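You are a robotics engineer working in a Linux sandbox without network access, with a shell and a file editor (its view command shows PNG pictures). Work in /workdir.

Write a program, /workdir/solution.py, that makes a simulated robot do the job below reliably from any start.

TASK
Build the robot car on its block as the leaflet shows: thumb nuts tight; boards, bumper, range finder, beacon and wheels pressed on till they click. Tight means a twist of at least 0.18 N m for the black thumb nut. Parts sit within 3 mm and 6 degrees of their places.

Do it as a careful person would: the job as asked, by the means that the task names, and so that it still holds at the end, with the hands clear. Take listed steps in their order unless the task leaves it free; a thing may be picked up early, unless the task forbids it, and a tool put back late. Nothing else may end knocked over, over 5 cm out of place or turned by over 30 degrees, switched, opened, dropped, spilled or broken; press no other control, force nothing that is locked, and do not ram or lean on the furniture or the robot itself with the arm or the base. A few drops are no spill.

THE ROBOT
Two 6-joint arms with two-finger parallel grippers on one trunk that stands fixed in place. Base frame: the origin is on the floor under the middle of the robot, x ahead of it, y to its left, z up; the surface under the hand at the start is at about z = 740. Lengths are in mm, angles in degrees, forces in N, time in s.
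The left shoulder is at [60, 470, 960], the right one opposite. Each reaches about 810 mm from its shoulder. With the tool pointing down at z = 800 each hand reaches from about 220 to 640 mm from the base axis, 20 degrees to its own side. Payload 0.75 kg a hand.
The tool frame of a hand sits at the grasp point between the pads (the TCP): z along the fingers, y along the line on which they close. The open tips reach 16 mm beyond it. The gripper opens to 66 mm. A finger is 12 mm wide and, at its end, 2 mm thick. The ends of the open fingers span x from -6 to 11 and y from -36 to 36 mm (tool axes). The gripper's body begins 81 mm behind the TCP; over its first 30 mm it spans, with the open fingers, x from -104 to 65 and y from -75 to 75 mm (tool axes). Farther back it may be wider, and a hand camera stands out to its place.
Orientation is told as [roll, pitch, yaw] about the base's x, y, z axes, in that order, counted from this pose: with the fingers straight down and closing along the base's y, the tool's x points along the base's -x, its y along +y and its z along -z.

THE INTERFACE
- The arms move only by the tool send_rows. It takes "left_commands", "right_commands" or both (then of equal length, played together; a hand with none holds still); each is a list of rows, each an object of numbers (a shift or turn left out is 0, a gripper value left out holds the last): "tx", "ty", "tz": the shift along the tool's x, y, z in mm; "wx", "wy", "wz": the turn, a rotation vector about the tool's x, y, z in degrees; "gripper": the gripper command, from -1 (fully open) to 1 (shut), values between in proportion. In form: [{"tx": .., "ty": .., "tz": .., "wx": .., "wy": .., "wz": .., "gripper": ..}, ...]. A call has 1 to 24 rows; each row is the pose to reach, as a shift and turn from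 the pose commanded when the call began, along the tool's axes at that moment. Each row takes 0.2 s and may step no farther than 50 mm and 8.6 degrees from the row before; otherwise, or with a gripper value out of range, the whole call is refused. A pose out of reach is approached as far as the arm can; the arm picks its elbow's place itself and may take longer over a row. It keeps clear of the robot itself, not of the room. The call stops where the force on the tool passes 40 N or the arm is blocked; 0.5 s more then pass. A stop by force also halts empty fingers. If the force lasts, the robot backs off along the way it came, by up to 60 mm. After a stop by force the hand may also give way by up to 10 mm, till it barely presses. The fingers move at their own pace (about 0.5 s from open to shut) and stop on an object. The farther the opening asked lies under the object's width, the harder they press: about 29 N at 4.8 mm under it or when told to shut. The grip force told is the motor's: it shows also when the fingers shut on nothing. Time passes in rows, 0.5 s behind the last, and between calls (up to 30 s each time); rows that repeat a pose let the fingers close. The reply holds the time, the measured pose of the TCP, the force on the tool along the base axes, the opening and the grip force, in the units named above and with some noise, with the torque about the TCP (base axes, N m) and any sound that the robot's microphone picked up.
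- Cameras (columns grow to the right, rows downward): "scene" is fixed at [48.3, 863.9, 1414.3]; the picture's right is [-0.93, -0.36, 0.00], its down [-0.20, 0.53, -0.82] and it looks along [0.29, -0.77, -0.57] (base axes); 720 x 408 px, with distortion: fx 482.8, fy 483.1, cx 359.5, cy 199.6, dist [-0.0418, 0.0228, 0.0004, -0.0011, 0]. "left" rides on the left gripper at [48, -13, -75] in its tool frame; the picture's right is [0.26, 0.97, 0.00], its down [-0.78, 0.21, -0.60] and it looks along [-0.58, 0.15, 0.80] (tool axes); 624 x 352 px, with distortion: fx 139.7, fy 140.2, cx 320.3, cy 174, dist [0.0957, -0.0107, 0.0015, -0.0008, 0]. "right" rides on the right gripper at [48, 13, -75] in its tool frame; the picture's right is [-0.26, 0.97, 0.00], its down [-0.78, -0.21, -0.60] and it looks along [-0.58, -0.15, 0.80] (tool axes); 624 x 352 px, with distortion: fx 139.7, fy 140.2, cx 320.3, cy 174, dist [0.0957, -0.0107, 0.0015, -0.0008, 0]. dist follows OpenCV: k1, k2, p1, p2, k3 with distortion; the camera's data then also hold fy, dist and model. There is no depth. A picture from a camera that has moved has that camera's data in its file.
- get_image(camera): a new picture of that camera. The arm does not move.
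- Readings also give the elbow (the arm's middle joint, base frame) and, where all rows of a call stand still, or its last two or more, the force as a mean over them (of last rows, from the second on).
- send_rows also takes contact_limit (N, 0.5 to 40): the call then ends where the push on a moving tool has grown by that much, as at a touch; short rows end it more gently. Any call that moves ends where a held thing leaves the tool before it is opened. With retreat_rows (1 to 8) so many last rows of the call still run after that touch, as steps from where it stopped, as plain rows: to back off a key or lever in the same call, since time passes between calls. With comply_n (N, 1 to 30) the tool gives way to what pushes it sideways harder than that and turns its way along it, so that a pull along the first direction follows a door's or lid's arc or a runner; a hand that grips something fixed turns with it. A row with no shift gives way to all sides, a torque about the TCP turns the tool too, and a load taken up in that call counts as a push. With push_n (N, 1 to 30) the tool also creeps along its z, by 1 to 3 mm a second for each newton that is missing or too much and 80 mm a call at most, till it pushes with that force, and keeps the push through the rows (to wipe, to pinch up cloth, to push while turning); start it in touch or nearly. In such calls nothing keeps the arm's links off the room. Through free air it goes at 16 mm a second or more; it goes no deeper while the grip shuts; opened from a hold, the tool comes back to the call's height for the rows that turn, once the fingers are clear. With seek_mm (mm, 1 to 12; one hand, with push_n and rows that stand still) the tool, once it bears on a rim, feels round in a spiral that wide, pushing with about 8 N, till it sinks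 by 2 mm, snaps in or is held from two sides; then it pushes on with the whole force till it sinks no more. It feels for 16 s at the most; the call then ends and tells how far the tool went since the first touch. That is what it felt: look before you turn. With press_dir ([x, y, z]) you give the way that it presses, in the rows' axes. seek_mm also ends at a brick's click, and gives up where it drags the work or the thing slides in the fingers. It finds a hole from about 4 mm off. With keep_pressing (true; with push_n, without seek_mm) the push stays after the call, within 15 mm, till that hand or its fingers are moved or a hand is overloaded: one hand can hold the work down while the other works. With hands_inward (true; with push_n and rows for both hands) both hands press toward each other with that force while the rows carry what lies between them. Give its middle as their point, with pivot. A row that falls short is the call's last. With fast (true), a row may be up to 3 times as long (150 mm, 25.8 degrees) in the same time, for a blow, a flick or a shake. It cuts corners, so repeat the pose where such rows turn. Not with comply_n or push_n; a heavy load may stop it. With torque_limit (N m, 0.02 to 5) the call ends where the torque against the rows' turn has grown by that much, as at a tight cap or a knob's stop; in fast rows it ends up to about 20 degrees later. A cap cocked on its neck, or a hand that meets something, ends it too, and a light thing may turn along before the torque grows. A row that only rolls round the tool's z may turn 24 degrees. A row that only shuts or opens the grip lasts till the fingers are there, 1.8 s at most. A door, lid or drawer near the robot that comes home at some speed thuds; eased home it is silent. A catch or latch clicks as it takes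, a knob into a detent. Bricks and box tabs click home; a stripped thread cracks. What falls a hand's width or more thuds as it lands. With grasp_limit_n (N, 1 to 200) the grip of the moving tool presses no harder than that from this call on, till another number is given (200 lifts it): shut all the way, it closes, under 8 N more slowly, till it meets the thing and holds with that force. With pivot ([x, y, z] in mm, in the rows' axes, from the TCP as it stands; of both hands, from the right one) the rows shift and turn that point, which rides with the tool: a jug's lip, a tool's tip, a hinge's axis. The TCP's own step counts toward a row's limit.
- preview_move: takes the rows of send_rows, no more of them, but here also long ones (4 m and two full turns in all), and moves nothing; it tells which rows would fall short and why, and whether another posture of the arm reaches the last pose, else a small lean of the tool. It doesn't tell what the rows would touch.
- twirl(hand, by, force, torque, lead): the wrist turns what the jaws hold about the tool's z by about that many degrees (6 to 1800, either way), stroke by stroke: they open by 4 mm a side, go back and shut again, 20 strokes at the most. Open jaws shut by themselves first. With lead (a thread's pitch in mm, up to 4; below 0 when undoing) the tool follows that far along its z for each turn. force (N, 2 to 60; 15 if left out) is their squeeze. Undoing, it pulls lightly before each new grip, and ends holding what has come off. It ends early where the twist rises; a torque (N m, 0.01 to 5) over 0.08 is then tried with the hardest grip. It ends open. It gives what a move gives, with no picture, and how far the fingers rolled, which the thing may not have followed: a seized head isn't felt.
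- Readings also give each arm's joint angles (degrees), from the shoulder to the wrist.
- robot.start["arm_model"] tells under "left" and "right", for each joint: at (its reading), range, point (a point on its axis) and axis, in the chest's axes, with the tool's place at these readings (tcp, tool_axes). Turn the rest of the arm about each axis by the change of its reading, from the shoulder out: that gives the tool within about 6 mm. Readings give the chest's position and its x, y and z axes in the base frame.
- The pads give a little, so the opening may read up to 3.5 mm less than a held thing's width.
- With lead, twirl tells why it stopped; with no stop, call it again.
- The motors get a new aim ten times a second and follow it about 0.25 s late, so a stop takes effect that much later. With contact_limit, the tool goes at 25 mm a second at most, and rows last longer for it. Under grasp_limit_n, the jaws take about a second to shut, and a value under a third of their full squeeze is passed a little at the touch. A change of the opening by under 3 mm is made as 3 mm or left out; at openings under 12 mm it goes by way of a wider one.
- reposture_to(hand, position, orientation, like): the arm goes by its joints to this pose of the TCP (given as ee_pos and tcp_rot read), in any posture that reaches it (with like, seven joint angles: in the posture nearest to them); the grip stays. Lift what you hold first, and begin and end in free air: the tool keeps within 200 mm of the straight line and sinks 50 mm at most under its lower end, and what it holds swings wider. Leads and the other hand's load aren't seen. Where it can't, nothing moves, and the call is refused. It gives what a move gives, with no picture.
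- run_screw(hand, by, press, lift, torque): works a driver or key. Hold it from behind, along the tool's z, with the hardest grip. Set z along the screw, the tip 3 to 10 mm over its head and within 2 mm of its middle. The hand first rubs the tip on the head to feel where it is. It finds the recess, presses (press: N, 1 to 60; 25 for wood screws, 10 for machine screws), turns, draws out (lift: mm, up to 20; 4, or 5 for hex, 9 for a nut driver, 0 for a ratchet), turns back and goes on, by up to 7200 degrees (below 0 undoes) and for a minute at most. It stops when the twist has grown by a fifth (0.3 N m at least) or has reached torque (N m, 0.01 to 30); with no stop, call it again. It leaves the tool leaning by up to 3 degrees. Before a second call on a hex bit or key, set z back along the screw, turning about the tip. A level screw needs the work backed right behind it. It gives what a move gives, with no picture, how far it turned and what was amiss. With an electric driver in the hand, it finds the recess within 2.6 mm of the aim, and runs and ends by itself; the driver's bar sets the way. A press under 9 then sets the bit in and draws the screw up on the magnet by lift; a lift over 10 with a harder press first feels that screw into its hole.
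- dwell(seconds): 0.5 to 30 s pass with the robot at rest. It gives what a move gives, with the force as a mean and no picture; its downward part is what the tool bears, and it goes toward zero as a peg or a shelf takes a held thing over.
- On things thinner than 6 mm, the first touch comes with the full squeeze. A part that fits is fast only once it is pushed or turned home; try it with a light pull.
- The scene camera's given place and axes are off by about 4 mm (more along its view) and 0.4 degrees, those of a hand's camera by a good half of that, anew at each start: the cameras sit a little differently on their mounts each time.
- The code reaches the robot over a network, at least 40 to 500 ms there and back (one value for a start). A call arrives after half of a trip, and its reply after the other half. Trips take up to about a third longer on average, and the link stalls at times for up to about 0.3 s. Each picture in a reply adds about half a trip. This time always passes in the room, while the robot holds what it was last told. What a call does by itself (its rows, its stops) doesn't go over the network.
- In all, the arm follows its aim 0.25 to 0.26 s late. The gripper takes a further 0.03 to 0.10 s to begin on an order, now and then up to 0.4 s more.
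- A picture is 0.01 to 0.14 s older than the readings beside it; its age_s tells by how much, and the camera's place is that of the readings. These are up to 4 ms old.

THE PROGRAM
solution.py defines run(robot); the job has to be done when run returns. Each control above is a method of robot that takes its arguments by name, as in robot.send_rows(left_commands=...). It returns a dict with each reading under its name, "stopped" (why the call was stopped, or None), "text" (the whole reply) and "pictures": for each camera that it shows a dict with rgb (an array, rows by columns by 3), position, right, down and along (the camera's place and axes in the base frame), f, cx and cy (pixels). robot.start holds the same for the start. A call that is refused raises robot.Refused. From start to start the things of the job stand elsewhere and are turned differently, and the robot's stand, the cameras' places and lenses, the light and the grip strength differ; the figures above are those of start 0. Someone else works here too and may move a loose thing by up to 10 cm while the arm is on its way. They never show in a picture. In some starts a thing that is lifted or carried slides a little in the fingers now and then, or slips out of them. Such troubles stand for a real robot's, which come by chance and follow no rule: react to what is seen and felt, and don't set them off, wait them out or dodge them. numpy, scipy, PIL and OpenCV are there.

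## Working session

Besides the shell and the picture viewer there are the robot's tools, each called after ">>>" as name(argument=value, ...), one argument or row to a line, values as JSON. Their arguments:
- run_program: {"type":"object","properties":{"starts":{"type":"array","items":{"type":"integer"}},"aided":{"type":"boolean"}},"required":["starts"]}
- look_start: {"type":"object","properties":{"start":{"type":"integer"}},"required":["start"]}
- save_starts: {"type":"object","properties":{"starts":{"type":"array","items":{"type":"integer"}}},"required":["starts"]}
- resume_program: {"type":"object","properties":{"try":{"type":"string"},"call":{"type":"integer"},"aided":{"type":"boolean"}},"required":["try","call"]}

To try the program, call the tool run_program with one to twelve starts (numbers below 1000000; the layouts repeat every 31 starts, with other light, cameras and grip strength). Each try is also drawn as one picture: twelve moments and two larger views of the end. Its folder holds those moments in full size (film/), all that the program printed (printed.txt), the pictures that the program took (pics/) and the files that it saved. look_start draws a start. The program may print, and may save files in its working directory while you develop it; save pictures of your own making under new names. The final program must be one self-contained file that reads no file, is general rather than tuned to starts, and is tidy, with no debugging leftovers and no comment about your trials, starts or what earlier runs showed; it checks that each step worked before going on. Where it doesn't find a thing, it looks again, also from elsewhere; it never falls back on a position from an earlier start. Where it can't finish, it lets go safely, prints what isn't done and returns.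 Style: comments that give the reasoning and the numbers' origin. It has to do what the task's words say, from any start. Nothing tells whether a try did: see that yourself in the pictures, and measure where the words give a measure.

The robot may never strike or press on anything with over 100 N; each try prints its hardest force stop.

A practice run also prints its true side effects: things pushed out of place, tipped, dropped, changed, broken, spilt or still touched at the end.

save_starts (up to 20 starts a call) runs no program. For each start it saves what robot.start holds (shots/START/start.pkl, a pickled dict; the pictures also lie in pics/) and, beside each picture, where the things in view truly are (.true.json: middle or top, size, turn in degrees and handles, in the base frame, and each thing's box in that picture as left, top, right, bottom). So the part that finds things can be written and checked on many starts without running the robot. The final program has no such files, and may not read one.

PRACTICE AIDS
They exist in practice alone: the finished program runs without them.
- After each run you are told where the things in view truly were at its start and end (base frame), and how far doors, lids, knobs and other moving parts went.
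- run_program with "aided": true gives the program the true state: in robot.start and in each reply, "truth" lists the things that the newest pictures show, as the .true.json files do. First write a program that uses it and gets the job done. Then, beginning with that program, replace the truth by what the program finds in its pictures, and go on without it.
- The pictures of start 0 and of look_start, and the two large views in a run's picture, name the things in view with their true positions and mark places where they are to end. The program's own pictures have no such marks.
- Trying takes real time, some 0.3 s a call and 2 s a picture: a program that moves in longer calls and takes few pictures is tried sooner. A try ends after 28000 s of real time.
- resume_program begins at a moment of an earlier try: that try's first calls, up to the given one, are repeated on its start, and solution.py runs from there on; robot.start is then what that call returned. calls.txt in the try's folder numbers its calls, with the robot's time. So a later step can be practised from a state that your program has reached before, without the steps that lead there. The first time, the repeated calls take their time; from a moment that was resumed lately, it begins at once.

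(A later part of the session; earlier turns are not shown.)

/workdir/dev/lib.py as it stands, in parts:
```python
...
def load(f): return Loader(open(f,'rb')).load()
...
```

```bash
cd /workdir && cat src/e_arm.py src/f_kit.py
```

```text
# ----------------------------------------------------------------------------------------------
# An arm. Its joints are: waist, shoulder, elbow, forearm roll, wrist pitch, tool roll.
# ----------------------------------------------------------------------------------------------

SHOULDERS = {"left": np.array([60.0, 470.0, 960.0]), "right": np.array([60.0, -470.0, 960.0])}
UPPER_ARM, FOREARM, HAND, BEND = 305.85, 300.0, 199.7, 11.23      # from robot.start["arm_model"]
DOWN = np.diag([-1.0, 1.0, -1.0])                                 # the tool at roll, pitch, yaw 0
# Inside the joints' ranges by the sag. The elbow also keeps off the stretched arm and the wrist
# pitch off zero, where the robot would be free to flip the posture.
LOWEST, HIGHEST = np.array([-170, -95, 26, -168, 20, -168]), np.array([170, 66, 170, 168, 120, 168])
JOINT_PACE = np.array([7, 4.5, 8, 12, 12, 16])      # degrees a row; faster moves trip the force stop
ROW_SHIFT, ROW_TURN, MOST_ROWS = 45.0, 7.7, 24      # 90 % of what a row may step
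FRICTION = np.array([0.15, 1.1, 0.5, 0.2, 0.25, 0.3])         # usual dead bands, degrees
SCATTER = np.array([0.05, 0.08, 0.08, 0.15, 0.13, 0.2])       # of where a joint comes to rest
STIFFNESS = np.array([43, 265, 227, 10.4, 37, 10.4])          # N m per radian
FULLY_OPEN = 66.0


def links(side, q):
    """A point on each joint's axis, the axes, and the tool's pose."""
    waist = turn(Z * q[0])
    upper, fore = waist @ turn(Y * (q[1] + BEND)), waist @ turn(Y * (q[1] + q[2]))
    rolled = fore @ turn(Z * q[3])
    R = rolled @ turn(Y * q[4]) @ turn(Z * q[5])
    shoulder = SHOULDERS[side]
    elbow = shoulder + UPPER_ARM * upper[:, 2]
    wrist = elbow + FOREARM * fore[:, 2]
    return (np.array([shoulder, shoulder, elbow, wrist, wrist, wrist]),
            np.array([Z, waist[:, 1], waist[:, 1], fore[:, 2], rolled[:, 1], R[:, 2]]),
            pose(wrist + HAND * R[:, 2], R))


def forward(side, q):
    return links(side, q)[2]


def backward(side, T):
    """The joint angles of a tool pose, or of an array of them, with the elbow up."""
    x, y, z = np.moveaxis(T[..., :3, 3] - HAND * T[..., :3, 2] - SHOULDERS[side], -1, 0)
    elbow = np.arccos(np.clip((x * x + y * y + z * z - UPPER_ARM ** 2 - FOREARM ** 2) / (2 * UPPER_ARM * FOREARM), -1, 1))
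    upper = np.arctan2(np.hypot(x, y), z) - np.arctan2(FOREARM * np.sin(elbow), UPPER_ARM + FOREARM * np.cos(elbow))
    waist = np.arctan2(y, x)
    cw, sw, cp, sp = np.cos(waist), np.sin(waist), np.cos(upper + elbow), np.sin(upper + elbow)
    under, beside, along = (np.stack(v, -1) for v in ((cw * cp, sw * cp, -sp), (-sw, cw, 0 * cw), (cw * sp, sw * sp, cp)))
    tool = np.einsum("...i,...ij->j...", along, T[..., :3, :3])
    roll = np.arctan2((beside * T[..., :3, 2]).sum(-1), (under * T[..., :3, 2]).sum(-1))
    q = np.stack([waist, upper, elbow, roll, np.arccos(np.clip(tool[2], -1, 1)), np.arctan2(tool[1], -tool[0])], -1)
    return np.degrees(q) + (0, -BEND, BEND, 0, 0, 0)


def twists(side, q):
    """The six-step of the tool per degree of each joint, as columns."""
    points, axes, T = links(side, q)
    return np.r_[(np.radians(np.cross(axes, T[:3, 3] - points)) @ T[:3, :3]).T, (axes @ T[:3, :3]).T]


def leaning(side, position, lean=0.0, spin=0.0):
    """A tool pose whose fingers point down and, by lean, away from the shoulder."""
    away = heading(np.array(position) - SHOULDERS[side])
    return pose(position, turn(Z * away) @ turn(Y * -lean) @ DOWN @ turn(Z * spin))


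def camera_pose(picture):
    u, _, v = np.linalg.svd(np.array([picture["right"], picture["down"], picture["along"]], float).T)
    return pose(picture["position"], u @ v)


class Arm:
    """Moves the true tool, not the one that the motors tell of.

    A Kalman filter learns the difference from every picture. Its state is: an offset of each
    joint, a shift of the base, a fixed step at the tool (the camera's mount) and a step that only
    holds near the present posture. A second filter learns each joint's sag and friction, so that
    a move can be aimed beyond its goal by just what the joint will stay behind.
    """

    LOCAL = np.array([0.4, 0.4, 0.4, 0.1, 0.1, 0.1])      # what joint offsets leave unexplained
    UNKNOWN = np.r_[[4, 2, 2, 2, 2, 2], [30, 30, 6], [1, 1, 1, 0.3, 0.3, 0.3], LOCAL]

    def __init__(self, robot, side):
        self.robot, self.side = robot, side
        self.forget()
        self.lag = np.c_[[0, -0.7, -0.25, 0, 0, 0], FRICTION / 2]
        self.lag_covariance = np.array([np.diag([band / 2, band / 4]) ** 2 for band in FRICTION])
        self.tool = Node("tool", np.eye(4))
        self.fingers = [Node("finger", np.eye(4), finger_model(s), self.tool) for s in SIDES]
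        self.q, self.balance, self.blur = None, np.ones(3), 1.1
        self.read(robot.start)
        self.aim, self.held = self.q.copy(), None
        self.told_mount = inverse(forward(side, self.q)) @ camera_pose(robot.start["pictures"][side])
        self.camera = Node("camera", self.told_mount, parent=self.tool)

    # What the readings mean.

    def forget(self):
        self.error, self.covariance = np.zeros(21), np.diag(self.UNKNOWN ** 2)

    def true_pose(self, q):
        e = self.error
        return shifted(forward(self.side, q + e[:6]), e[6:9]) @ step(e[9:15] + e[15:])

    def joints(self, T):
        """The readings at which the true tool has the pose T."""
        e = self.error
        return backward(self.side, pose(-e[6:9]) @ T @ inverse(step(e[9:15] + e[15:]))) - e[:6]

    def reaches(self, T, margin=0.0):
        q = self.joints(T)
        return np.all((q > LOWEST + margin) & (q < HIGHEST - margin), -1)

    def read(self, reply):
        angles = Rotation.from_euler("xyz", reply[self.side + "_tcp_rot"], degrees=True)
        self.reply, self.width = reply, reply[self.side + "_grip_width"]
        self.stand(backward(self.side, pose(reply[self.side + "_ee_pos"], angles.as_matrix() @ DOWN)), self.width)

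    def stand(self, q, width):
        """Put the nodes where they are at these readings. The local error fades over 40 degrees."""
        if self.q is not None:
            kept = np.r_[np.ones(15), np.full(6, np.exp(-norm(q - self.q) / 40))]
            self.error *= kept
            self.covariance = self.covariance * np.outer(kept, kept) + np.diag((1 - kept ** 2) * self.UNKNOWN ** 2)
        self.q, self.tool.T = q, self.true_pose(q)
        for s, finger in zip(SIDES, self.fingers):
            finger.T = flat(0, s * width / 2, 0)

    def look(self):
        picture = self.robot.get_image(camera=self.side)["pictures"][self.side]
        self.stand(backward(self.side, camera_pose(picture) @ inverse(self.told_mount)), self.width)
        return picture

    def view(self, picture=None):
        return View(picture or self.look(), self.camera, self.balance, self.blur)

    def sight(self, view, nodes, free, wanted, reaches=(6, 3), guess=None):
        """Fit a picture with the tool free too, and learn from where the tool turns out to be."""
        before = self.true_pose(self.q)
        J = np.c_[twists(self.side, self.q + self.error[:6]), np.r_[before[:3, :3].T, np.zeros((3, 3))],
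                  np.eye(6), np.eye(6)]
        S = J @ self.covariance @ J.T
        self.tool.expected, self.tool.covariance = before, S
        self.tool.T = before if guess is None else guess
        agreement = fit([view], nodes, [self.tool] + free, wanted, reaches)
        gain = self.covariance @ J.T @ np.linalg.inv(S)
        self.covariance = self.covariance - gain @ (S - self.tool.covariance) @ gain.T
        for _ in range(3):
            self.error = self.error + gain @ step_of(inverse(self.true_pose(self.q)) @ self.tool.T)
        return agreement

    # Moving.

    def anchor(self):
        """Make the commanded pose known again: rows count from it, and no reading tells it."""
        self.aim = self.q.copy()
        T = forward(self.side, self.aim)
        angles = Rotation.from_matrix(T[:3, :3] @ DOWN).as_euler("xyz", degrees=True)
        self.read(self.robot.reposture_to(hand=self.side, position=T[:3, 3].tolist(), orientation=angles.tolist(),
                                          like=list(map(float, self.reply[self.side + "_joint angles"]))))

    def send(self, aims, width=None, **options):
        """Send joint aims as rows. Returns why the robot stopped, or None."""
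        for first in range(0, len(aims), MOST_ROWS):
            part, origin = aims[first:first + MOST_ROWS], inverse(forward(self.side, self.aim))
            rows = [dict(zip(("tx", "ty", "tz", "wx", "wy", "wz"), step_of(origin @ forward(self.side, q)).tolist()))
                    for q in part]
            if width is not None:
                for row in rows:
                    row["gripper"] = float(np.clip(1 - 2 * width / FULLY_OPEN, -1, 1))
            self.read(self.robot.send_rows(**{self.side + "_commands": rows}, **options))
            self.aim = np.array(part[-1])
            if self.reply["stopped"]:
                self.aim = self.q.copy()
                return self.reply["stopped"]
        return None

    def follow(self, path, pace=1.0, width=None, free=True):
        """Run through a list of joint readings, easing in and out. In free air, learn from the end."""
        path = np.array(path)
        poses = [forward(self.side, q) for q in path]
        steps = np.abs([step_of(inverse(a) @ b) for a, b in zip(poses, poses[1:])])
        rows = np.max([np.linalg.norm(steps[:, :3], axis=1) / ROW_SHIFT, np.linalg.norm(steps[:, 3:], axis=1) / ROW_TURN,
                       (np.abs(np.diff(path, axis=0)) / JOINT_PACE).max(1)], 0)
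        times = np.r_[0, np.cumsum(rows + 1e-6)] / (0.9 * pace)
        count = int(np.ceil(times[-1] + min(2.5, 1.5 * times[-1])))
        speed = np.minimum(3, np.minimum(np.arange(1, count + 1), np.arange(count, 0, -1)))
        at = np.cumsum(speed) / speed.sum() * times[-1]
        aims, last, way = [], self.q, np.zeros(6)
        ahead = self.aim - self.q
        for q in np.array([np.interp(at, times, joint) for joint in path.T]).T:
            moves = np.abs(q - last) > SCATTER / 2
            way = np.where(moves, np.sign(q - last), way)
            ahead = np.where(moves, self.lag[:, 0] + way * self.lag[:, 1], ahead)
            last = np.where(moves, q, last)
            aims.append(last + ahead)
        travel = norm((path[-1] - path[0])[:5])
        self.lag_covariance += np.array([np.diag([1.0, 0.15]) * band ** 2 for band in FRICTION]) * (0.0005 + travel / 800)
        stopped = self.send(aims + aims[-1:], width)
        if free and not stopped:
            for j in np.nonzero(way)[0]:
                H, C = np.array([1, way[j]]), self.lag_covariance[j]
                gain = C @ H / (H @ C @ H + SCATTER[j] ** 2)
                self.lag[j] += gain * (self.aim[j] - self.q[j] - H @ self.lag[j])
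                self.lag_covariance[j] = C - np.outer(gain, H @ C)
            self.lag[:, 1] = np.clip(self.lag[:, 1], FRICTION / 8, FRICTION * 2)
        return stopped

    def arc(self, goal, start=None):
        """The path on which all joints turn evenly."""
        return np.linspace(self.q if start is None else self.joints(start), self.joints(goal), 16)

    def line(self, goal, start=None):
        """The path on which the tool goes straight."""
        start = self.true_pose(self.q) if start is None else start
        six = step_of(inverse(start) @ goal)
        return np.array([self.joints(start @ step(six * share)) for share in np.linspace(0, 1, 12)])

    def miss(self, goal, point=(0, 0, 0)):
        """How far a point of the tool is from where it would be at the goal, in the room's axes."""
        return apply(goal, point) - apply(self.tool.T, point)

    def settle(self, goal, tolerance=(0.3, 0.3, 0.6), point=(0, 0, 0), tries=6, free=True):
        for _ in range(tries):
            if norm(self.miss(goal, point) / tolerance) < 1 and norm(turn_of(inverse(goal) @ self.tool.T)) < 0.7:
                return True
            if self.follow(self.line(goal), 0.4, free=free):
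                return False
        return norm(self.miss(goal, point) / tolerance) < 1

    def grip(self, width, **options):
        return self.send([self.aim], width, **options)


# ----------------------------------------------------------------------------------------------
# The parts: their places in the car and where they can be gripped.
# ----------------------------------------------------------------------------------------------

CHASSIS_TOP = 783.8
DECK_TOP = 44.5
ON_BACK = turn(Y * -90)
PINCH = np.array([2.6, 0.0, 14.0])      # the middle of the fingertips' faces, in the tool's axes


class Grip:
    """A pose of the tool in a part's frame, the width held there and the opening to come with."""

    def __init__(self, T, width, spare, cost):
        self.T, self.width, self.opening, self.cost = T, width, min(width + spare, FULLY_OPEN), cost


def pinches(axis, width, places, spare=14.0, cost=0.0):
    """All grips that close along an axis on one of these places; the first place is the best."""
    grips = []
    for place, y, angle in itertools.product(places, (axis, -axis), range(0, 360, 6)):
        z = turn(axis * angle) @ (Y if axis[2] else Z)
        R = np.c_[np.cross(y, z), y, z]
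        grips.append(Grip(pose(place - R @ PINCH, R), width, spare, cost + 0.04 * norm(np.subtract(place, places[0]))))
    return grips


class Part(Node):
    """seat is its place on the chassis, and entry how far above that it meets its guides or stud.
    It looks the same every period degrees about its axis (0: it is round). lying is how it is
    turned when it lies on the table as it came, on a stand if it is raised."""

    def __init__(self, name, solids, seat, entry, grips, period=360, axis=Z, clicks=False, lying=np.eye(3), raised=0.0):
        super().__init__(name, np.eye(4), solids)
        self.seat, self.entry, self.grips, self.period, self.axis = flat(*seat), entry, grips, period, axis
        self.clicks, self.lying, self.raised = clicks, lying, raised
        self.skin = surface(solids, 90)
        self.size = np.sqrt(self.skin[3] * len(self.skin[0]))
        self.found = self.fitted = False

    def resting(self, R):
        """Its pose when it lies on the table, turned by R, with its middle over the origin."""
        return pose((*-(R @ self.middle)[:2], TABLE_TOP + self.raised - (self.corners @ R[2]).min()), R)

    def twins(self, T):
        return [T @ pose(R=turn(self.axis * angle)) for angle in range(0, 360, self.period or 12)]


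def spread(xs, ys, zs):
    return list(itertools.product(xs, ys, zs))


def kit():
    """In the leaflet's order."""
    motor = pinches(Y, 18.2, [(4, 0, 14), (9, 0, 16)]) + pinches(Z, 21.6, [(6, 0, 11)], cost=1)
    nut = pinches(Y, 25.4, [(0, 0, 10)])
    wheel = pinches(Y, 25.4, [(0, 0, 27)])
    # The deck is wider than the jaws. They take the guides at both ends of the breadboard's bay,
    # one finger in the gap of 5 mm behind the rear one.
    deck = pinches(X, 49.8, spread([-36.3], (35.5, -35.5), (7.5, 8.5, 9.5)), spare=4.4)
    for grip in deck:
        grip.cost = 0.3 * (apply(grip.T, PINCH)[2] - 7.5)
    return [
        Part("left motor", motor_model(1), (57.65, 42, 0), 8, motor),
        Part("right motor", motor_model(-1), (57.65, -42, 0), 8, motor),
        Part("cell pack", cells_model(), (5, 0, 0), 9, pinches(X, 29.6, spread([0], (0, 10, -10), [17]))
             + pinches(Y, 57.8, [(0, 0, 17)], cost=1) + pinches(Z, 29.6, [(0, 0, 15)], cost=1), 180),
        Part("motor clamp", clamp_model(), (75, 0, 17), 40,
             pinches(X, 22.4, spread([0], (0, 12, -12, 24, -24), (5.5, 7))), 180),
        Part("bumper", bumper_model(), (-102, 0, 0), 5, pinches(X, 17.5, spread([-2], (0, 12, -12), [13]))
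             + pinches(Z, 19.8, [(0, 0, 10)], cost=1), clicks=True),
        Part("driver board", driver_model(), (-41, 0, 0), 6, pinches(X, 43, spread([0], [0], (4, 5.5)))
             + pinches(Y, 43, spread([0], [0], (4, 5.5))), clicks=True),
        Part("long spacer", spacer_model(40), (-75, 0, 0), 57, pinches(Y, 15.6, [(0, 0, 28), (0, 0, 20)]), 0),
        Part("short spacer", spacer_model(13), (75, 0, 27), 30, pinches(Y, 15.6, [(0, 0, 7.5)]), 0),
        Part("deck", deck_model(), (0, 0, 40), 17, deck, raised=20),
        Part("front nut", nut_model(), (-75, 0, DECK_TOP), 12.5, nut, 0),
        Part("rear nut", nut_model(), (75, 0, DECK_TOP), 12.5, nut, 0),
        Part("controller board", controller_model(), (27.2, 0, DECK_TOP), 5,
             pinches(X, 60.6, spread([0], (0, 10, -10, 20, -20), (4.5, 6))), clicks=True),
        Part("breadboard", breadboard_model(), (-35.85, 0, DECK_TOP), 5,
             pinches(X, 44, spread([0], (0, 6, -6, 12, -12), (5.5, 7))), clicks=True),
        Part("battery", battery_model(), (101.15, 0, DECK_TOP), 18, pinches(Y, 26, [(0, 0, 32), (0, 0, 25), (0, 0, 39)])
             + pinches(X, 17, [(0, 0, 32), (0, 0, 25)]), 180),
        Part("beacon", beacon_model(), (-74.8, -30, DECK_TOP), 5, pinches(Y, 16.2, [(0, 0, 20)]), 0,
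             clicks=True, lying=ON_BACK),
        Part("range finder", finder_model(), (-103.2, 0, DECK_TOP), 5, pinches(Y, 44.8, [(2, 0, 18.2)]),
             clicks=True, lying=ON_BACK),
        Part("left wheel", wheel_model(1), (78.7, 70, 11), 7, wheel, 0, Y, clicks=True),
        Part("right wheel", wheel_model(-1), (78.7, -70, 11), 7, wheel, 0, Y, clicks=True)]
```

```bash
cd /workdir && cat src/g_bench.py src/h_plan.py; cat dev/lib.py dev/harness.py dev/build.py tmp/t3.py tmp/x3.py
```

```text
# ----------------------------------------------------------------------------------------------
# The bench: calibrating both arms on the chassis and finding the parts.
# ----------------------------------------------------------------------------------------------

# Poses of the right hand as (place, lean, spin); the left hand mirrors them. From the overview the
# middle of the table shows clear of the fingers; the survey's views together cover its own half.
PARKED = ((280, -470, 1000), 0, 0)
OVERVIEW = ((400, -110, 975), 28, -55)
SURVEY = (((520, -200, 930), 0, -120), ((440, -440, 930), 0, -100), ((300, -220, 930), 0, 0),
          ((280, -120, 930), 0, 60), ((560, -80, 930), 35, 120), ((600, -360, 930), 35, 120),
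          ((440, -400, 930), 20, 120))
TABLE_AREA = (200, 800), (-580, 580)       # y from the chassis, which stands in the table's middle
AGREES = 0.2            # edges of the right model agree by 0.3 to 0.8, those of a wrong one by about 0.1
ON_TABLE = (6, 6, 0.3, 0.2, 0.2, 8)        # how a thing found on the table may be off: in x, y and yaw


class Failed(Exception):
    """A step didn't work, for the reason given."""


def station(side, place, lean, spin):
    mirror = 1 if side == "right" else -1
    return leaning(side, np.multiply(place, (1, mirror, 1)), lean, spin * mirror)


class Bench:
    """What is known of the room. Its frame is the base's as the first arm reads it over the chassis."""

    def __init__(self, robot):
        self.arms = [Arm(robot, side) for side in ("right", "left")]
        self.table = Node("table", np.eye(4), [box((190, 920), (-620, 620), (700, TABLE_TOP), TABLE)])
        self.chassis = Node("chassis", np.eye(4), chassis_model())
        self.block = Node("block", np.eye(4), block_model(), self.chassis)
        self.studs = Node("studs", np.eye(4), stud_model(), self.chassis)
        self.leaflet = Node("leaflet", np.eye(4), leaflet_model())
        self.fixed = [self.table]
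        self.parts = kit()

    def part(self, name):
        return next(p for p in self.parts if p.name == name)

    def known(self):
        return self.fixed + [p for p in self.parts if p.found]

    def car(self):
        return [self.block, self.chassis] + [p for p in self.parts if p.fitted]

    def viewpoint(self, arm, target, away, spin):
        """The most upright pose from which the target shows just clear of the fingertips."""
        for lean in range(0, 60, 5):
            R = leaning(arm.side, target, lean, spin)[:3, :3]
            T = pose(target - R @ (35, 0, away), R)
            if arm.reaches(T, 3):
                return T
        return None

    def adapt(self, arm, picture):
        """Learn a camera's colour cast from the table, and its mount and blur from the fingers."""
        e = Evidence(arm.view(picture), [self.table], arm.fingers)
        index, shows = e.pixels(apply(inverse(e.view.camera.T), lattice((300, 640), (-400, 400), 10) + Z * TABLE_TOP))
        arm.balance = arm.balance * TABLE / np.median(e.view.image.reshape(-1, 3)[index[shows]], 0)
        view, across = arm.view(picture), range(-6, 7, 2)
        arm.camera.expect((4, 4, 6, 0.05, 0.05, 0.05))
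        snap(view, arm.fingers, arm.fingers, arm.camera,
             np.array(list(itertools.product(across, across, range(-12, 13, 2), [0], [0], [0])), float), 24)
        fit([view], arm.fingers, [arm.camera], arm.fingers, (12, 8, 5, 3))

        def likeness(blur):
            view.blur = blur
            best = np.sort(Edges(view, arm.fingers, arm.fingers, 2).correlation.max(1))
            return best[-len(best) // 3:].mean()

        arm.blur = max((0.7, 0.9, 1.2, 1.5, 1.9), key=likeness)

    def sight_car(self, arm, view, reaches=(6, 3), guess=None):
        agreement = arm.sight(view, self.known() + arm.fingers, [], self.car(), reaches, guess)
        return agreement[self.chassis][0]

    def calibrate(self, arm):
        """Find the chassis, then look at it in different postures to part the joints' offsets."""
        place, lean, spin = OVERVIEW
        for shift in ((0, 0, 0), (-40, 30, 20), (40, -30, 0)):
            arm.follow(arm.arc(station(arm.side, np.add(place, shift), lean, spin)), width=FULLY_OPEN)
            picture = arm.look()
            self.adapt(arm, picture)
            view = arm.view(picture)
            score, T = search([Evidence(view, [self.table], arm.fingers)], surface(self.chassis.solids, 300),
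                              [flat(0, 0, CHASSIS_TOP)], range(-12, 13, 6), lattice((420, 640), (-170, 170), 6))
            if T is None:
                continue
            if self.chassis not in self.fixed:
                self.chassis.T, self.table.T = flat(*T[:3, 3]), flat(0, T[1, 3], 0)
                self.fixed += [self.block, self.chassis, self.studs]
            # First by its outline alone: from far off, one guide would be taken for the next.
            outline = [self.block, Node("plate", np.eye(4), self.chassis.solids[:2], self.chassis)]
            arm.sight(view, [self.table] + outline + arm.fingers, [], outline, (20, 20, 14, 10, 6),
                      self.chassis.T @ inverse(T) @ arm.tool.T)
            arm.covariance = np.diag(arm.UNKNOWN ** 2)      # that step was too long to be linear
            agreement = self.sight_car(arm, view, (6, 4, 3))
            note("chassis", arm.side, score, step_of(T), agreement, arm.error[:9], arm.blur)
            if agreement > 0.25:
                break
            arm.forget()
        else:
            raise Failed("the chassis wasn't found")
        evidence = [Evidence(view, self.known(), arm.fingers)]
        across = wrap(heading(self.chassis.T[:3, 3] - SHOULDERS[arm.side]) + 90, 180)
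        for spin in (-across, 180 - across):
            T = self.viewpoint(arm, self.chassis.T[:3, 3], 130, wrap(spin))
            if T is not None:
                evidence.append(self.glance(arm, T, (10, 6, 3)))
        return evidence

    def glance(self, arm, T, reaches=(5, 3)):
        arm.follow(arm.arc(T), width=FULLY_OPEN)
        view, before = arm.view(), arm.tool.T
        agreement = self.sight_car(arm, view, reaches)
        note("glance", arm.side, agreement, step_of(inverse(before) @ arm.tool.T))
        return Evidence(view, self.known(), arm.fingers)

    def park(self, arm):
        arm.follow(arm.arc(station(arm.side, *PARKED)))

    def survey(self):
        evidence = []
        for arm in self.arms:
            arm.anchor()
        self.park(self.arms[1])
        for arm in self.arms:
            evidence += self.calibrate(arm)
            evidence += [self.glance(arm, station(arm.side, *s)) for s in SURVEY]
            self.park(arm)
        return evidence

    def fit_on_table(self, node, T, evidence, reaches=(5, 3), count=3):
        """Put a thing where a search saw it and fit it to the nearest pictures that show it."""
        node.T, node.parent = T, None
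        middle = apply(T, node.middle)
        showing = [e.view for e in evidence if e.pixels(apply(inverse(e.view.camera.T), middle))[1]]
        views = sorted(showing, key=lambda view: norm(view.camera.T[:3, 3] - middle))[:count]
        node.expect(ON_TABLE, pose(middle))
        return fit(views, [n for n in self.known() if n is not node] + [node], [node], [node], reaches)[node][0]

    def explain(self, node, evidence):
        for e in evidence:
            e.explain(self.known(), e.view.window([node], 4))

    def find_leaflet(self, evidence):
        """Its lower edge is a line with bare table before it and at its ends, and none behind it."""
        cells = lattice((540, 900), (-540, 540), 6)
        odd = oddness(evidence, cells + Z * (TABLE_TOP + 2)).reshape(61, -1)
        behind = lattice((6, 30), (-204, 204), 12)
        bare = np.vstack([lattice((-18, -6), (-204, 204), 12), lattice((0, 12), (-246, -222), 6),
                          lattice((0, 12), (222, 246), 6)])
        shifts, best = lattice((620, 800), (-240, 240), 6), (0.3, None)
        for yaw in range(-24, 25, 2):
            at = [((shifts[:, None] + apply(flat(0, 0, 0, yaw), p) - cells[0]) / 6 + 0.5).astype(int) for p in (behind, bare)]
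            inside, outside = (odd[i[..., 0].clip(0, 60), i[..., 1]].mean(1) for i in at)
            k = (inside - outside).argmax()
            best = max(best, (inside[k] - outside[k], flat(*shifts[k, :2], TABLE_TOP, yaw)), key=lambda b: b[0])
        if best[1] is not None:
            agreement = self.fit_on_table(self.leaflet, best[1], evidence, (10, 6, 4), 5)
            note("leaflet", best[0], agreement, step_of(best[1]), step_of(self.leaflet.T))
            self.fixed.append(self.leaflet)
            self.explain(self.leaflet, evidence)

    def guess(self, part, evidence, shifts):
        """Search for a part; returns its score and pose."""
        upright = part.period == 0 and (part.lying @ part.axis)[2] > 0.9
        return search(evidence, part.skin, [part.resting(part.lying)], [0] if upright else range(0, part.period or 360, 15), shifts)

    def confirm(self, part, T, evidence):
        """Fit a guess, and the same turned end for end. The part counts as found if its edges agree."""
        middle, fits = pose(apply(T, part.middle)), []
        for yaw in (0, 180) if part.period == 360 else (0,):
            agreement = self.fit_on_table(part, middle @ flat(0, 0, 0, yaw) @ inverse(middle) @ T, evidence)
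            fits.append((agreement, part.T))
        part.agreement, part.T = max(fits, key=lambda f: f[0])
        part.found = part.agreement > AGREES
        if part.found:
            self.explain(part, evidence)
        return part.found

    def find_all(self, evidence):
        """What explains the most comes first, so that no small part is seen in a corner of a big one."""
        self.find_leaflet(evidence)
        shifts = {part: lattice(*TABLE_AREA, 5) + Y * self.chassis.T[1, 3] for part in self.parts}
        guesses, tries = {}, dict.fromkeys(self.parts, 4)
        while wanted := [p for p in self.parts if not p.found and tries[p]]:
            for part in wanted:
                if part not in guesses:
                    guesses[part] = self.guess(part, evidence, shifts[part])
            part = max(wanted, key=lambda p: (guesses[p][0] - 0.15) * p.size)
            part.score, T = guesses.pop(part)
            tries[part] -= 1
            if T is None:
                tries[part] = 0
            elif self.confirm(part, T, evidence):
                guesses = {p: g for p, g in guesses.items() if g[1] is None
                           or norm(apply(g[1], p.middle) - part.centre()) > (p.size + part.size) / 2}
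            else:
                note("not", part.name, part.score, part.agreement, T[:3, 3])
                shifts[part] = shifts[part][np.linalg.norm((shifts[part] - apply(T, part.middle))[:, :2], axis=1) > 20]
        for kind in ("motor", "wheel"):                       # each lies on the side that it goes on
            left, right = self.part("left " + kind), self.part("right " + kind)
            if left.found and right.found and left.centre()[1] < right.centre()[1]:
                left.T, right.T = right.T, left.T


# ----------------------------------------------------------------------------------------------
# Planning: which hand takes a part how, and where it is set down if one grip can't do it all.
# ----------------------------------------------------------------------------------------------

def finger_points(s):
    """Points on a finger: rings round the wedge, close together at its tip, and some on the rest."""
    wedge, *rest = finger_model(s)
    tip, waist = wedge.corners[[0, 1, 3, 2]], wedge.corners[[4, 5, 7, 6]]
    rings = [tip + (waist - tip) * share for share in (0, 0.05, 0.1, 0.17, 0.25, 0.35, 0.47, 0.6, 0.8, 1)]
    return np.vstack([ring + (np.roll(ring, 1, 0) - ring) * share for ring in rings for share in (0, 1 / 3, 2 / 3)]
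                     + [surface(rest, 60)[0]] + [solid.corners for solid in rest])


# The rail, the hand camera, the housing opposite it and the wrist, within the span that the task tells.
BODY = [box((-25, 25), (-75, 75), (-111, -81), DARK), box((25, 66), (-30, 30), (-111, -70), DARK),
        box((-104, -25), (-35, 35), (-135, -90), DARK), box((-35, 35), (-35, 35), (-240, -111), DARK)]
FINGER_POINTS = [finger_points(s) for s in SIDES]
BODY_POINTS = np.vstack([surface(BODY, 200)[0]] + [solid.corners for solid in BODY])
STEEPEST = 62.0         # degrees from upright; beyond it the rail meets the table
RELEASE = 5.0           # mm that the jaws open to let go
STANDOFF = 45.0         # mm from which the hand looks at a thing and comes in


def hand_points(opening):
    """The hand's outside, and the room each point needs: more, the farther it is from the tips."""
    points = np.vstack([p + Y * s * opening / 2 for s, p in zip(SIDES, FINGER_POINTS)] + [BODY_POINTS])
    return points, np.minimum(0.06 * (16 - points[:, 2]), 7)


def clearance(obstacles, points, margins=0.0, enough=15.0):
    """The least room between these points and the obstacles, beyond the margins."""
    margins, least = np.broadcast_to(margins, len(points)), enough
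    for node in obstacles:
        p = apply(inverse(node.world()), points)
        near = np.maximum(node.low - p, p - node.high).max(1) - margins < least
        if near.any():
            least = min(least, (distance(node.solids, p[near]) - margins[near]).min())
    return least


def backed(T, by):
    return T @ flat(0, 0, -by)


def strain(arm, tools):
    """How awkward these poses are for an arm; inf if it can't take them and rise 60 mm from them."""
    q = arm.joints(tools)
    lean = np.degrees(np.arccos(np.clip(-tools[..., 2, 2], -1, 1)))
    room = np.minimum(q - LOWEST, HIGHEST - q).min(-1)
    cost = (lean / 45) ** 2 + np.maximum(1 - room / 25, 0) ** 2 * 2 + (q[..., 5] / 250) ** 2
    return np.where((lean < STEEPEST) & (room > 3) & arm.reaches(flat(0, 0, 60) @ tools), cost, np.inf)


class Leg:
    """One hand carries a part, held by a grip, from one pose to another."""

    def __init__(self, arm, grip, start, end, last):
        self.arm, self.grip, self.start, self.end, self.last = arm, grip, start, end, last


def cheapest(arms, part, stops, goals, obstacles):
    """The first leg of the cheapest chain of up to three from where the part is to one of the goals.

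    cost holds a row for each pose of the part and a column for each hand and grip. Room for the
    hand is dear to work out, so it is only added where the cheapest chain passes.
    """
    starts = part.twins(part.world())
    poses = np.array(starts + stops + goals)
    kind = np.repeat([0, 1, 2], [len(starts), len(stops), len(goals)])
    tools = poses[:, None] @ np.array([grip.T for grip in part.grips])
    outline = hand_points(30)[0]
    outline = outline[ConvexHull(outline).vertices]
    above = (tools[..., 2, :3] @ outline.T).min(-1) + tools[..., 2, 3] > TABLE_TOP
    cost = np.hstack([np.where(above, strain(arm, tools), np.inf) + [grip.cost for grip in part.grips] for arm in arms])
    checked = np.zeros(tools.shape[:2], bool)
    ghost = Node("ghost", np.eye(4), part.solids)
    while True:
        total, trail, best = np.where(kind == 0, 0.0, np.inf), [], (np.inf, 0, 0)
        for depth in range(3 if stops else 1):
            taken = total[:, None] + cost
            left = taken.min(0) + cost + 3                       # each leg is a risk of its own
            trail.append((taken.argmin(0), left.argmin(1)))
            total = left.min(1)
            end = np.where(kind == 2, total, np.inf).argmin()
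            best = min(best, (total[end] if kind[end] == 2 else np.inf, depth, end))
            total[kind != 1] = np.inf
        if not np.isfinite(best[0]):
            return np.inf, None
        chain, end = [], best[2]
        for came_from, held_by in trail[best[1]::-1]:
            chain.append((came_from[held_by[end]], held_by[end], end))
            end = chain[-1][0]
        fresh = {(row, column % len(part.grips)) for a, column, b in chain for row in (a, b)
                 if not checked[row, column % len(part.grips)]}
        if not fresh:
            a, column, b = chain[-1]
            arm, grip = divmod(column, len(part.grips))
            return best[0], Leg(arms[arm], part.grips[grip], poses[a], poses[b], kind[b] == 2)
        for row, k in fresh:
            grip, ghost.T = part.grips[k], poses[row]
            points, margins = hand_points(min(grip.opening, grip.width + RELEASE) if kind[row] == 2 else grip.opening)
            swept = np.vstack([apply(backed(tools[row, k], by), points) for by in (0, 20, STANDOFF)])
            room = clearance(obstacles, swept, np.tile(margins, 3), 4.0)
            own = clearance([ghost], swept, 0.0, 4.0)
            cost[row, k::len(part.grips)] += np.inf if min(room, own) < 0.3 else 0.25 * (4 - room) + max(1.5 - own, 0)
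            checked[row, k] = True


def free_spots(part, obstacles, count=3):
    """Places on the table, near both arms, with room for the part and the fingers round it."""
    radius = norm((part.high - part.low)) / 2 + 12
    ring = np.array([(*p, TABLE_TOP + z) for r in np.arange(5, radius + 8, 8) for p in circle((0, 0), r, 24) for z in (4, 22)])
    places = lattice((270, 450), (-195, 195), 15)
    worth = np.array([clearance(obstacles, ring + place, 0.0, 40.0) for place in places])
    worth = np.where(worth > 0, worth - 0.12 * np.linalg.norm(places - (330, 0, 0), axis=1), -np.inf)
    spots = []
    while len(spots) < count and np.isfinite(worth.max()):
        spots.append(places[worth.argmax()])
        worth[np.linalg.norm(places - spots[-1], axis=1) < 60] = -np.inf
    return spots


def plan(arms, part, seat, obstacles):
    """The next leg of a part's way to its seat. obstacles[0] is the table."""
    cost, leg = cheapest(arms, part, [], part.twins(seat), obstacles)
    if cost > 9.5:                                               # two legs cost 9 or so at best
        rests = [part.world()[:3, :3]] + ([np.eye(3)] if part.world()[2, 2] < 0.7 and part.axis[2] else [])
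        stops = [flat(*spot, yaw) @ shifted(part.resting(R), -Z * part.raised) for spot in free_spots(part, obstacles[1:])
                 for R in rests for yaw in range(0, 360, 15)]
        cost, leg = cheapest(arms, part, stops, part.twins(seat), obstacles)
    return cost, leg
"offline: all of src in this namespace plus viewing helpers"
import glob,re,pickle,json,time,sys,os
P=lambda v:v
for f in sorted(glob.glob('/workdir/src/*.py')): exec(compile(open(f).read(),f,'exec'))
exec(open('/workdir/dev/harness.py').read())
from PIL import Image
def load(f): return Loader(open(f,'rb')).load()
def label(im,t):
    im=np.ascontiguousarray(im);cv2.putText(im,str(t),(3,14),0,0.45,(255,255,0),1);return im
def sheet(ims,cols,fn='/workdir/tmp/a.png'):
    h=max(i.shape[0] for i in ims);w=max(i.shape[1] for i in ims);rows=-(-len(ims)//cols);o=np.zeros((rows*h,cols*w,3),np.uint8)
    for k,i in enumerate(ims): o[k//cols*h:k//cols*h+i.shape[0],k%cols*w:k%cols*w+i.shape[1]]=i
    Image.fromarray(o).save(fn)
def pictures(run,side=None):
    o=[]
    for f in sorted(glob.glob(f'{run}/pics/*.png')):
        n,s=os.path.basename(f)[:-4].split('_')[:2]
        if s=='scene' or (side and s!=side) or not os.path.exists(f[:-3]+'json'): continue
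        p=json.load(open(f[:-3]+'json'));p['rgb']=np.array(Image.open(f).convert('RGB'));p['side']=s;p['n']=int(n);o.append(p)
    return o
def start_of(k):
    class R: start=pickle.load(open(f'/workdir/shots/{k}/start.pkl','rb'))
    return R
def see(a,p,w=66): a.stand(backward(a.side,camera_pose(p)@inverse(a.told_mount)),w)
import pickle,time,os,sys
np.set_printoptions(suppress=True,linewidth=220,precision=2)
class Proxy:
    "counts and logs calls"
    def __init__(s,robot,n=0,verbose=False):
        s.robot,s.n,s.start,s.Refused,s.verbose,s.log=robot,n,robot.start,robot.Refused,verbose,open('log.txt','w')
    def __getattr__(s,name):
        def call(**kw):
            r=getattr(s.robot,name)(**kw);s.n+=1
            a={k:(len(v) if k.endswith('commands') else v) for k,v in kw.items()}
            print('####',s.n,name,a,'\n',r.get('text'),file=s.log,flush=True)
            return r
        return call
def _cls(n): return globals()[n]
def _new(n): c=globals()[n];return c.__new__(c)
class _Named:
    pass
class Saver(pickle.Pickler):
    def persistent_id(s,o):
        if isinstance(o,Proxy): return 'robot'
        if (isinstance(o,type) or callable(o)) and globals().get(getattr(o,'__name__',''),None) is o and getattr(o,'__module__',None)==_cls.__module__: return 'g:'+o.__name__
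class Loader(pickle.Unpickler):
    robot=None
    def persistent_load(s,p): return Loader.robot if p=='robot' else globals()[p[2:]]
def dump(o,f):
    with open(f,'wb') as h: Saver(h).dump(o)
def overlay(v,nodes,window=None,s=2,gamma=.75):
    window=window or (0,0,WIDTH,HEIGHT);l,t,r,b=window
    col,near,num,_=draw(v,nodes,window,s)
    im=cv2.resize(v.image[t:b,l:r],None,fx=s,fy=s,interpolation=cv2.INTER_CUBIC).clip(0,255);im=(255*(im/255)**gamma).astype(np.uint8)
    g=col.sum(2);e=np.zeros(g.shape,bool);e[:,1:]|=np.abs(np.diff(g,axis=1))>14;e[1:]|=np.abs(np.diff(g,axis=0))>14
    im[e]=(0.5*im[e]+0.5*np.array([255,40,255])).astype(np.uint8);return im
def note(*a):
    print(*[f'{x:.2f}' if isinstance(x,(float,np.floating)) else x for x in a],flush=True,file=NOTES)
NOTES=open('notes.txt','a') if 'runs' in os.getcwd() else sys.stdout
"""python dev/build.py [dev script]: joins src/* into solution.py; with a script, appends the dev harness and it."""
import glob,re,sys
s=''.join(open(f).read() for f in sorted(glob.glob('/workdir/src/*.py')))
s=re.sub(r'\bP\((-?[\d.]+)\)',r'\1',s)
if len(sys.argv)>1: s+='\n\n'+open('/workdir/dev/harness.py').read()+'\n\n'+open(sys.argv[1]).read()
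compile(s,'solution.py','exec');open('/workdir/solution.py','w').write(s);print(len(s.splitlines()),'lines')
exec(open('dev/det.py').read().split("if __name__")[0])
for run in sys.argv[1:]:
    if os.path.exists(run+'/found.pkl'): b=load(run+'/found.pkl');K=kit()
    else:
        b,ev=reopen(run)
        for n in b.fixed+[b.leaflet]+[f for a in b.arms for f in a.fingers]: Node.__init__(n,n.name,n.T,n.solids,n.parent)
        b.find_all(ev);dump(b,run+'/found.pkl');K=kit()
    for p,k in zip(b.parts,K): k.T,k.found=p.T,p.found
    b.parts=K;shanks=Node('shanks',np.eye(4),[rod((s*75,0),3.1,(0,57),LIGHT) for s in SIDES],b.chassis);o=[]
    print(run,b.chassis.T[:2,3]-np.mean([a.error[6:8] for a in b.arms],0),[p.name for p in K if not p.found])
    for p in b.parts:
        seat=b.chassis.T@p.seat;s=p.name[:2]+p.name.split()[-1][:3]+':';t=time.time()
        for i in range(4):
            c,l=plan(b.arms,p,seat,[n for n in b.known() if n is not p]+[shanks])
            if l is None: s+=' NONE';break
            ln=[np.degrees(np.arccos(-(T@l.grip.T)[2,2].clip(-1,1))) for T in(l.start,l.end)]
            s+=f' {l.arm.side[0]}{c:.1f}({ln[0]:.0f},{ln[1]:.0f})';p.T=l.end
            if l.last: break
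        p.T=seat;o.append(s+f' {time.time()-t:.0f}s')
    print(' | '.join(o))
def run(robot):
    robot=Proxy(robot);b=Bench(robot);shots=[];look=Arm.look
    def spy(a):
        p=look(a);shots.append((a.side,a.q.copy(),a.width,dict(p)));return p
    Arm.look=spy;t=time.time()
    ev=b.survey()
    for a in b.arms: note(a.side,a.error[:15],'\n',np.sqrt(np.diag(a.covariance))[:15],step_of(inverse(a.told_mount)@a.camera.T)[:3],a.lag.T.ravel())
    dump(dict(bench=b,poses=[e.view.camera.T for e in ev],shots=shots,truth=robot.start.get('truth'),start=robot.start),'survey.pkl')
```

View /workdir/start0/pics/000_scene.png

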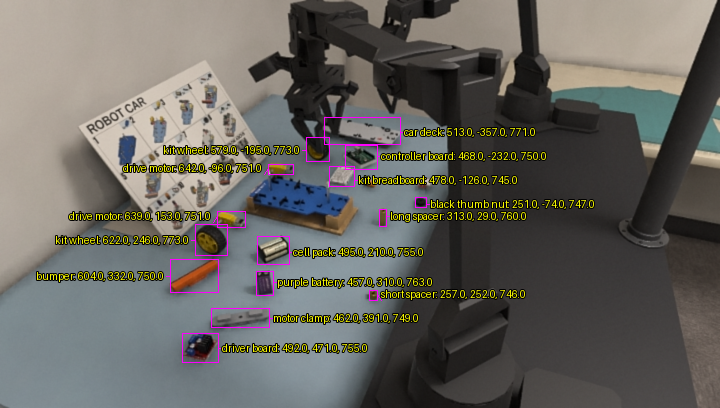

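```bash
cd /workdir && cat dev/det.py && python tmp/t3.py runs/011_start0 runs/012_start{1,2,3,5,6} 2>&1 | cut -c1-1100; python - <<'E'
import json,glob
for k in range(16):
    f=glob.glob(f'/workdir/shots/{k}/pics/*scene*.true.json') or glob.glob(f'/workdir/shots/{k}/*scene*.true.json')
    d=json.load(open(f[0]))
    if k==0: print(type(d), str(d)[:600])
E
```

```text
exec(open('/workdir/dev/lib.py').read())
TN={'motor clamp':'motor clamp','cell pack':'cell pack','short spacer':'short spacer','long spacer':'long spacer','car deck':'deck','purple battery':'battery','driver board':'driver board','bumper':'bumper','kit breadboard':'breadboard','controller board':'controller board','black thumb nut':'nut','drive motor':'motor','kit wheel':'wheel','range finder':'range finder','beacon':'beacon'}
def truth(k):
    o=[]
    for f in glob.glob(f'/workdir/shots/{k%31}/pics/*.true.json'):
        t=json.load(open(f));t=t['things'] if isinstance(t,dict) else t
        o+=[(TN[x['name']],np.array(x['centre'],float),x['yaw']) for x in t if x['name'] in TN]
    return o
def reopen(run):
    S=load(run+'/survey.pkl');b=S['bench'];b.parts=kit();b.table.solids=[box((190,920),(-620,620),(700,740),TABLE)];b.table.T=flat(0,b.chassis.T[1,3],0);b.leaflet.solids=leaflet_model();ev=[]
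    # the evidence pictures are the last ones of each arm
    for side in('right','left'):
        a=b.arms[side=='left'];sh=[x for x in S['shots'] if x[0]==side][-10:]
        for (_,q,w,p) in sh:
            a.stand(q,w);a.tool.T=S['poses'][len(ev)]@inverse(a.camera.T);ev.append(Evidence(a.view(p),b.known(),a.fingers))
    return b,ev
def report(b,k):
    sh=np.mean([a.error[6:9] for a in b.arms],0)*(1,1,0);TT=truth(k);o=[]
    for p in b.parts:
        c=p.centre()-sh;m=[(norm(t[1][:2]-c[:2]),t) for t in TT if p.name.endswith(t[0])];yaw=heading(p.T[:3,1])
        if m: d,t=min(m,key=lambda x:x[0]);e=f'{d:.0f}'+(f' {wrap(yaw-90-t[2]-(180*(p.name[0]=="l") if "motor"==t[0] else 90),p.period):.0f}°' if p.period and p.name!='range finder' else '')
        else: e=f'({c[0]:.0f},{c[1]:.0f})'
        o.append(f'{p.name[:2]+p.name.split()[-1][:3]*(" " in p.name)} {100*p.score:.0f}/{100*getattr(p,"agreement",0):.0f} {e}')
    print(k,'|'.join(o))
if __name__=='__main__':
  for run in sys.argv[1:]:
    b,ev=reopen(run);t=time.time();b.find_all(ev);print(f'{time.time()-t:.0f}s',end=' ');report(b,int(run.split('start')[1]))
runs/011_start0 [508.41  46.95] []
lemot: l7.7(30,30) 0s | rimot: NONE 0s | cepac: l4.5(18,18) 0s | mocla: l9.7(42,42) 1s | bubum: l5.7(12,12) 0s | drboa: l4.8(0,0) 0s | lospa: l3.3(12,12) 0s | shspa: l5.8(30,30) 1s | dedec: r6.7(24,24) 0s | frnut: r4.3(24,24) 0s | renut: l5.0(36,36) 0s | coboa: r10.2(0,0) l6.8(18,18) 2s | brbre: r7.1(36,36) 1s | babat: l6.4(48,48) 0s | bebea: r5.2(42,48) 0s | rafin: r8.6(36,54) l3.1(6,6) 0s | lewhe: l4.5(18,18) 0s | riwhe: NONE 2s
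runs/012_start1 [511.75 -49.59] []
lemot: NONE 0s | rimot: r5.3(30,30) 0s | cepac: l7.9(48,48) 0s | mocla: l14.5(12,12) r10.9(48,48) 1s | bubum: r7.7(0,0) r4.6(18,18) 1s | drboa: l9.1(0,0) r5.4(18,18) 1s | lospa: r3.2(12,12) 0s | shspa: r5.7(30,30) 0s | dedec: r5.3(0,0) 0s | frnut: l4.3(24,24) 0s | renut: r5.6(36,36) 0s | coboa: r7.1(18,18) 0s | brbre: r6.5(30,30) 1s | babat: l9.3(0,0) r6.2(42,42) 0s | bebea: r8.5(6,6) r5.3(42,48) 0s | rafin: r8.6(48,42) r3.3(6,6) 0s | lewhe: NONE 1s | riwhe: r4.7(18,18) 1s
runs/012_start2 [514.66  49.87] []
lemot: l4.5(24,24) 0s | rimot: NONE 0s | cepac: l4.4(24,24) 0s | mocla: l9.5(42,42) 0s | bubum: l5.7(18,18) 0s | drboa: l4.6(6,6) 0s | lospa: l3.8(18,18) 0s | shspa: l7.9(36,36) 1s | dedec: r7.0(24,24) 0s | frnut: r4.3(24,24) 0s | renut: l5.2(36,36) 0s | coboa: r14.1(0,0) l10.5(48,48) 2s | brbre: r8.2(30,30) 0s | babat: l6.2(42,42) 0s | bebea: NONE 0s | rafin: r11.5(0,0) r8.5(48,42) l3.1(6,6) 1s | lewhe: l5.6(30,18) 0s | riwhe: NONE 1s
runs/012_start3 [510.9  -50.13] []
lemot: NONE 0s | rimot: r5.0(18,18) 0s | cepac: l7.2(42,42) 0s | mocla: NONE 1s | bubum: l5.1(24,24) 0s | drboa: l10.0(6,6) r5.2(18,18) 1s | lospa: l4.4(24,24) 0s | shspa: r6.0(30,30) 0s | dedec: r5.4(0,0) 0s | frnut: l5.9(36,36) 0s | renut: r5.0(36,36) 0s | coboa: r8.0(42,42) 0s | brbre: r10.7(12,12) r6.2(24,24) 4s | babat: l9.4(0,0) r6.3(42,42) 0s | bebea: r5.2(42,48) 0s | rafin: r12.1(6,6) l8.6(48,42) r3.2(12,12) 1s | lewhe: NONE 2s | riwhe: r4.5(18,30) 1s
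runs/012_start5 [512.05  49.85] []
lemot: NONE 1s | rimot: NONE 0s | cepac: l5.0(18,18) 0s | mocla: l10.5(48,48) 1s | bubum: l4.5(18,18) 0s | drboa: l4.6(6,6) 0s | lospa: l3.3(12,12) 0s | shspa: l5.7(30,30) 0s | dedec: r6.8(24,24) 0s | frnut: r4.2(24,24) 0s | renut: r7.5(48,48) 0s | coboa: r10.7(48,48) 1s | brbre: r7.1(36,36) 1s | babat: l6.1(42,42) 0s | bebea: r8.8(12,0) r5.2(42,48) 1s | rafin: r8.8(48,42) l3.2(6,6) 0s | lewhe: l4.9(18,18) 1s | riwhe: NONE 1s
runs/012_start6 [565.03  50.68] []
lemot: l11.8(36,36) l6.0(36,36) 1s | rimot: NONE 0s | cepac: l6.3(42,42) 0s | mocla: NONE 1s | bubum: NONE 1s | drboa: l6.8(12,12) 0s | lospa: l3.7(18,18) 0s | shspa: NONE 1s | dedec: NONE 1s | frnut: l4.4(24,24) 0s | renut: l6.0(42,42) 0s | coboa: r13.9(6,6) l10.0(42,42) 2s | brbre: l9.8(0,0) l6.6(24,24) 3s | babat: NONE 0s | bebea: r5.5(42,48) 0s | rafin: r10.1(36,54) l3.3(12,12) 0s | lewhe: l6.2(12,36) 1s | riwhe: NONE 0s
<class 'dict'> {'time_s': 0.0, 'things': [{'name': 'drive motor', 'centre': [639.0, 153.0, 751.0], 'size': [22.0, 65.0, 36.0], 'yaw': 177.0, 'tilt': 90, 'foot_top_z': [740.0, 762.0], 'box': [217, 211, 245, 227]}, {'name': 'drive motor', 'centre': [642.0, -96.0, 751.0], 'size': [22.0, 65.0, 36.0], 'yaw': 15.0, 'tilt': 90, 'foot_top_z': [740.0, 762.0], 'box': [268, 164, 293, 174]}, {'name': 'motor clamp', 'centre': [462.0, 391.0, 749.0], 'size': [102.0, 22.0, 18.0], 'yaw': 33.0, 'tilt': 0, 'foot_top_z': [740.0, 758.0], 'box': [211, 308, 269, 327]}, {'name': 'cell pack', 'centre': [495.0, 210.0, 755.0], 'size':
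```

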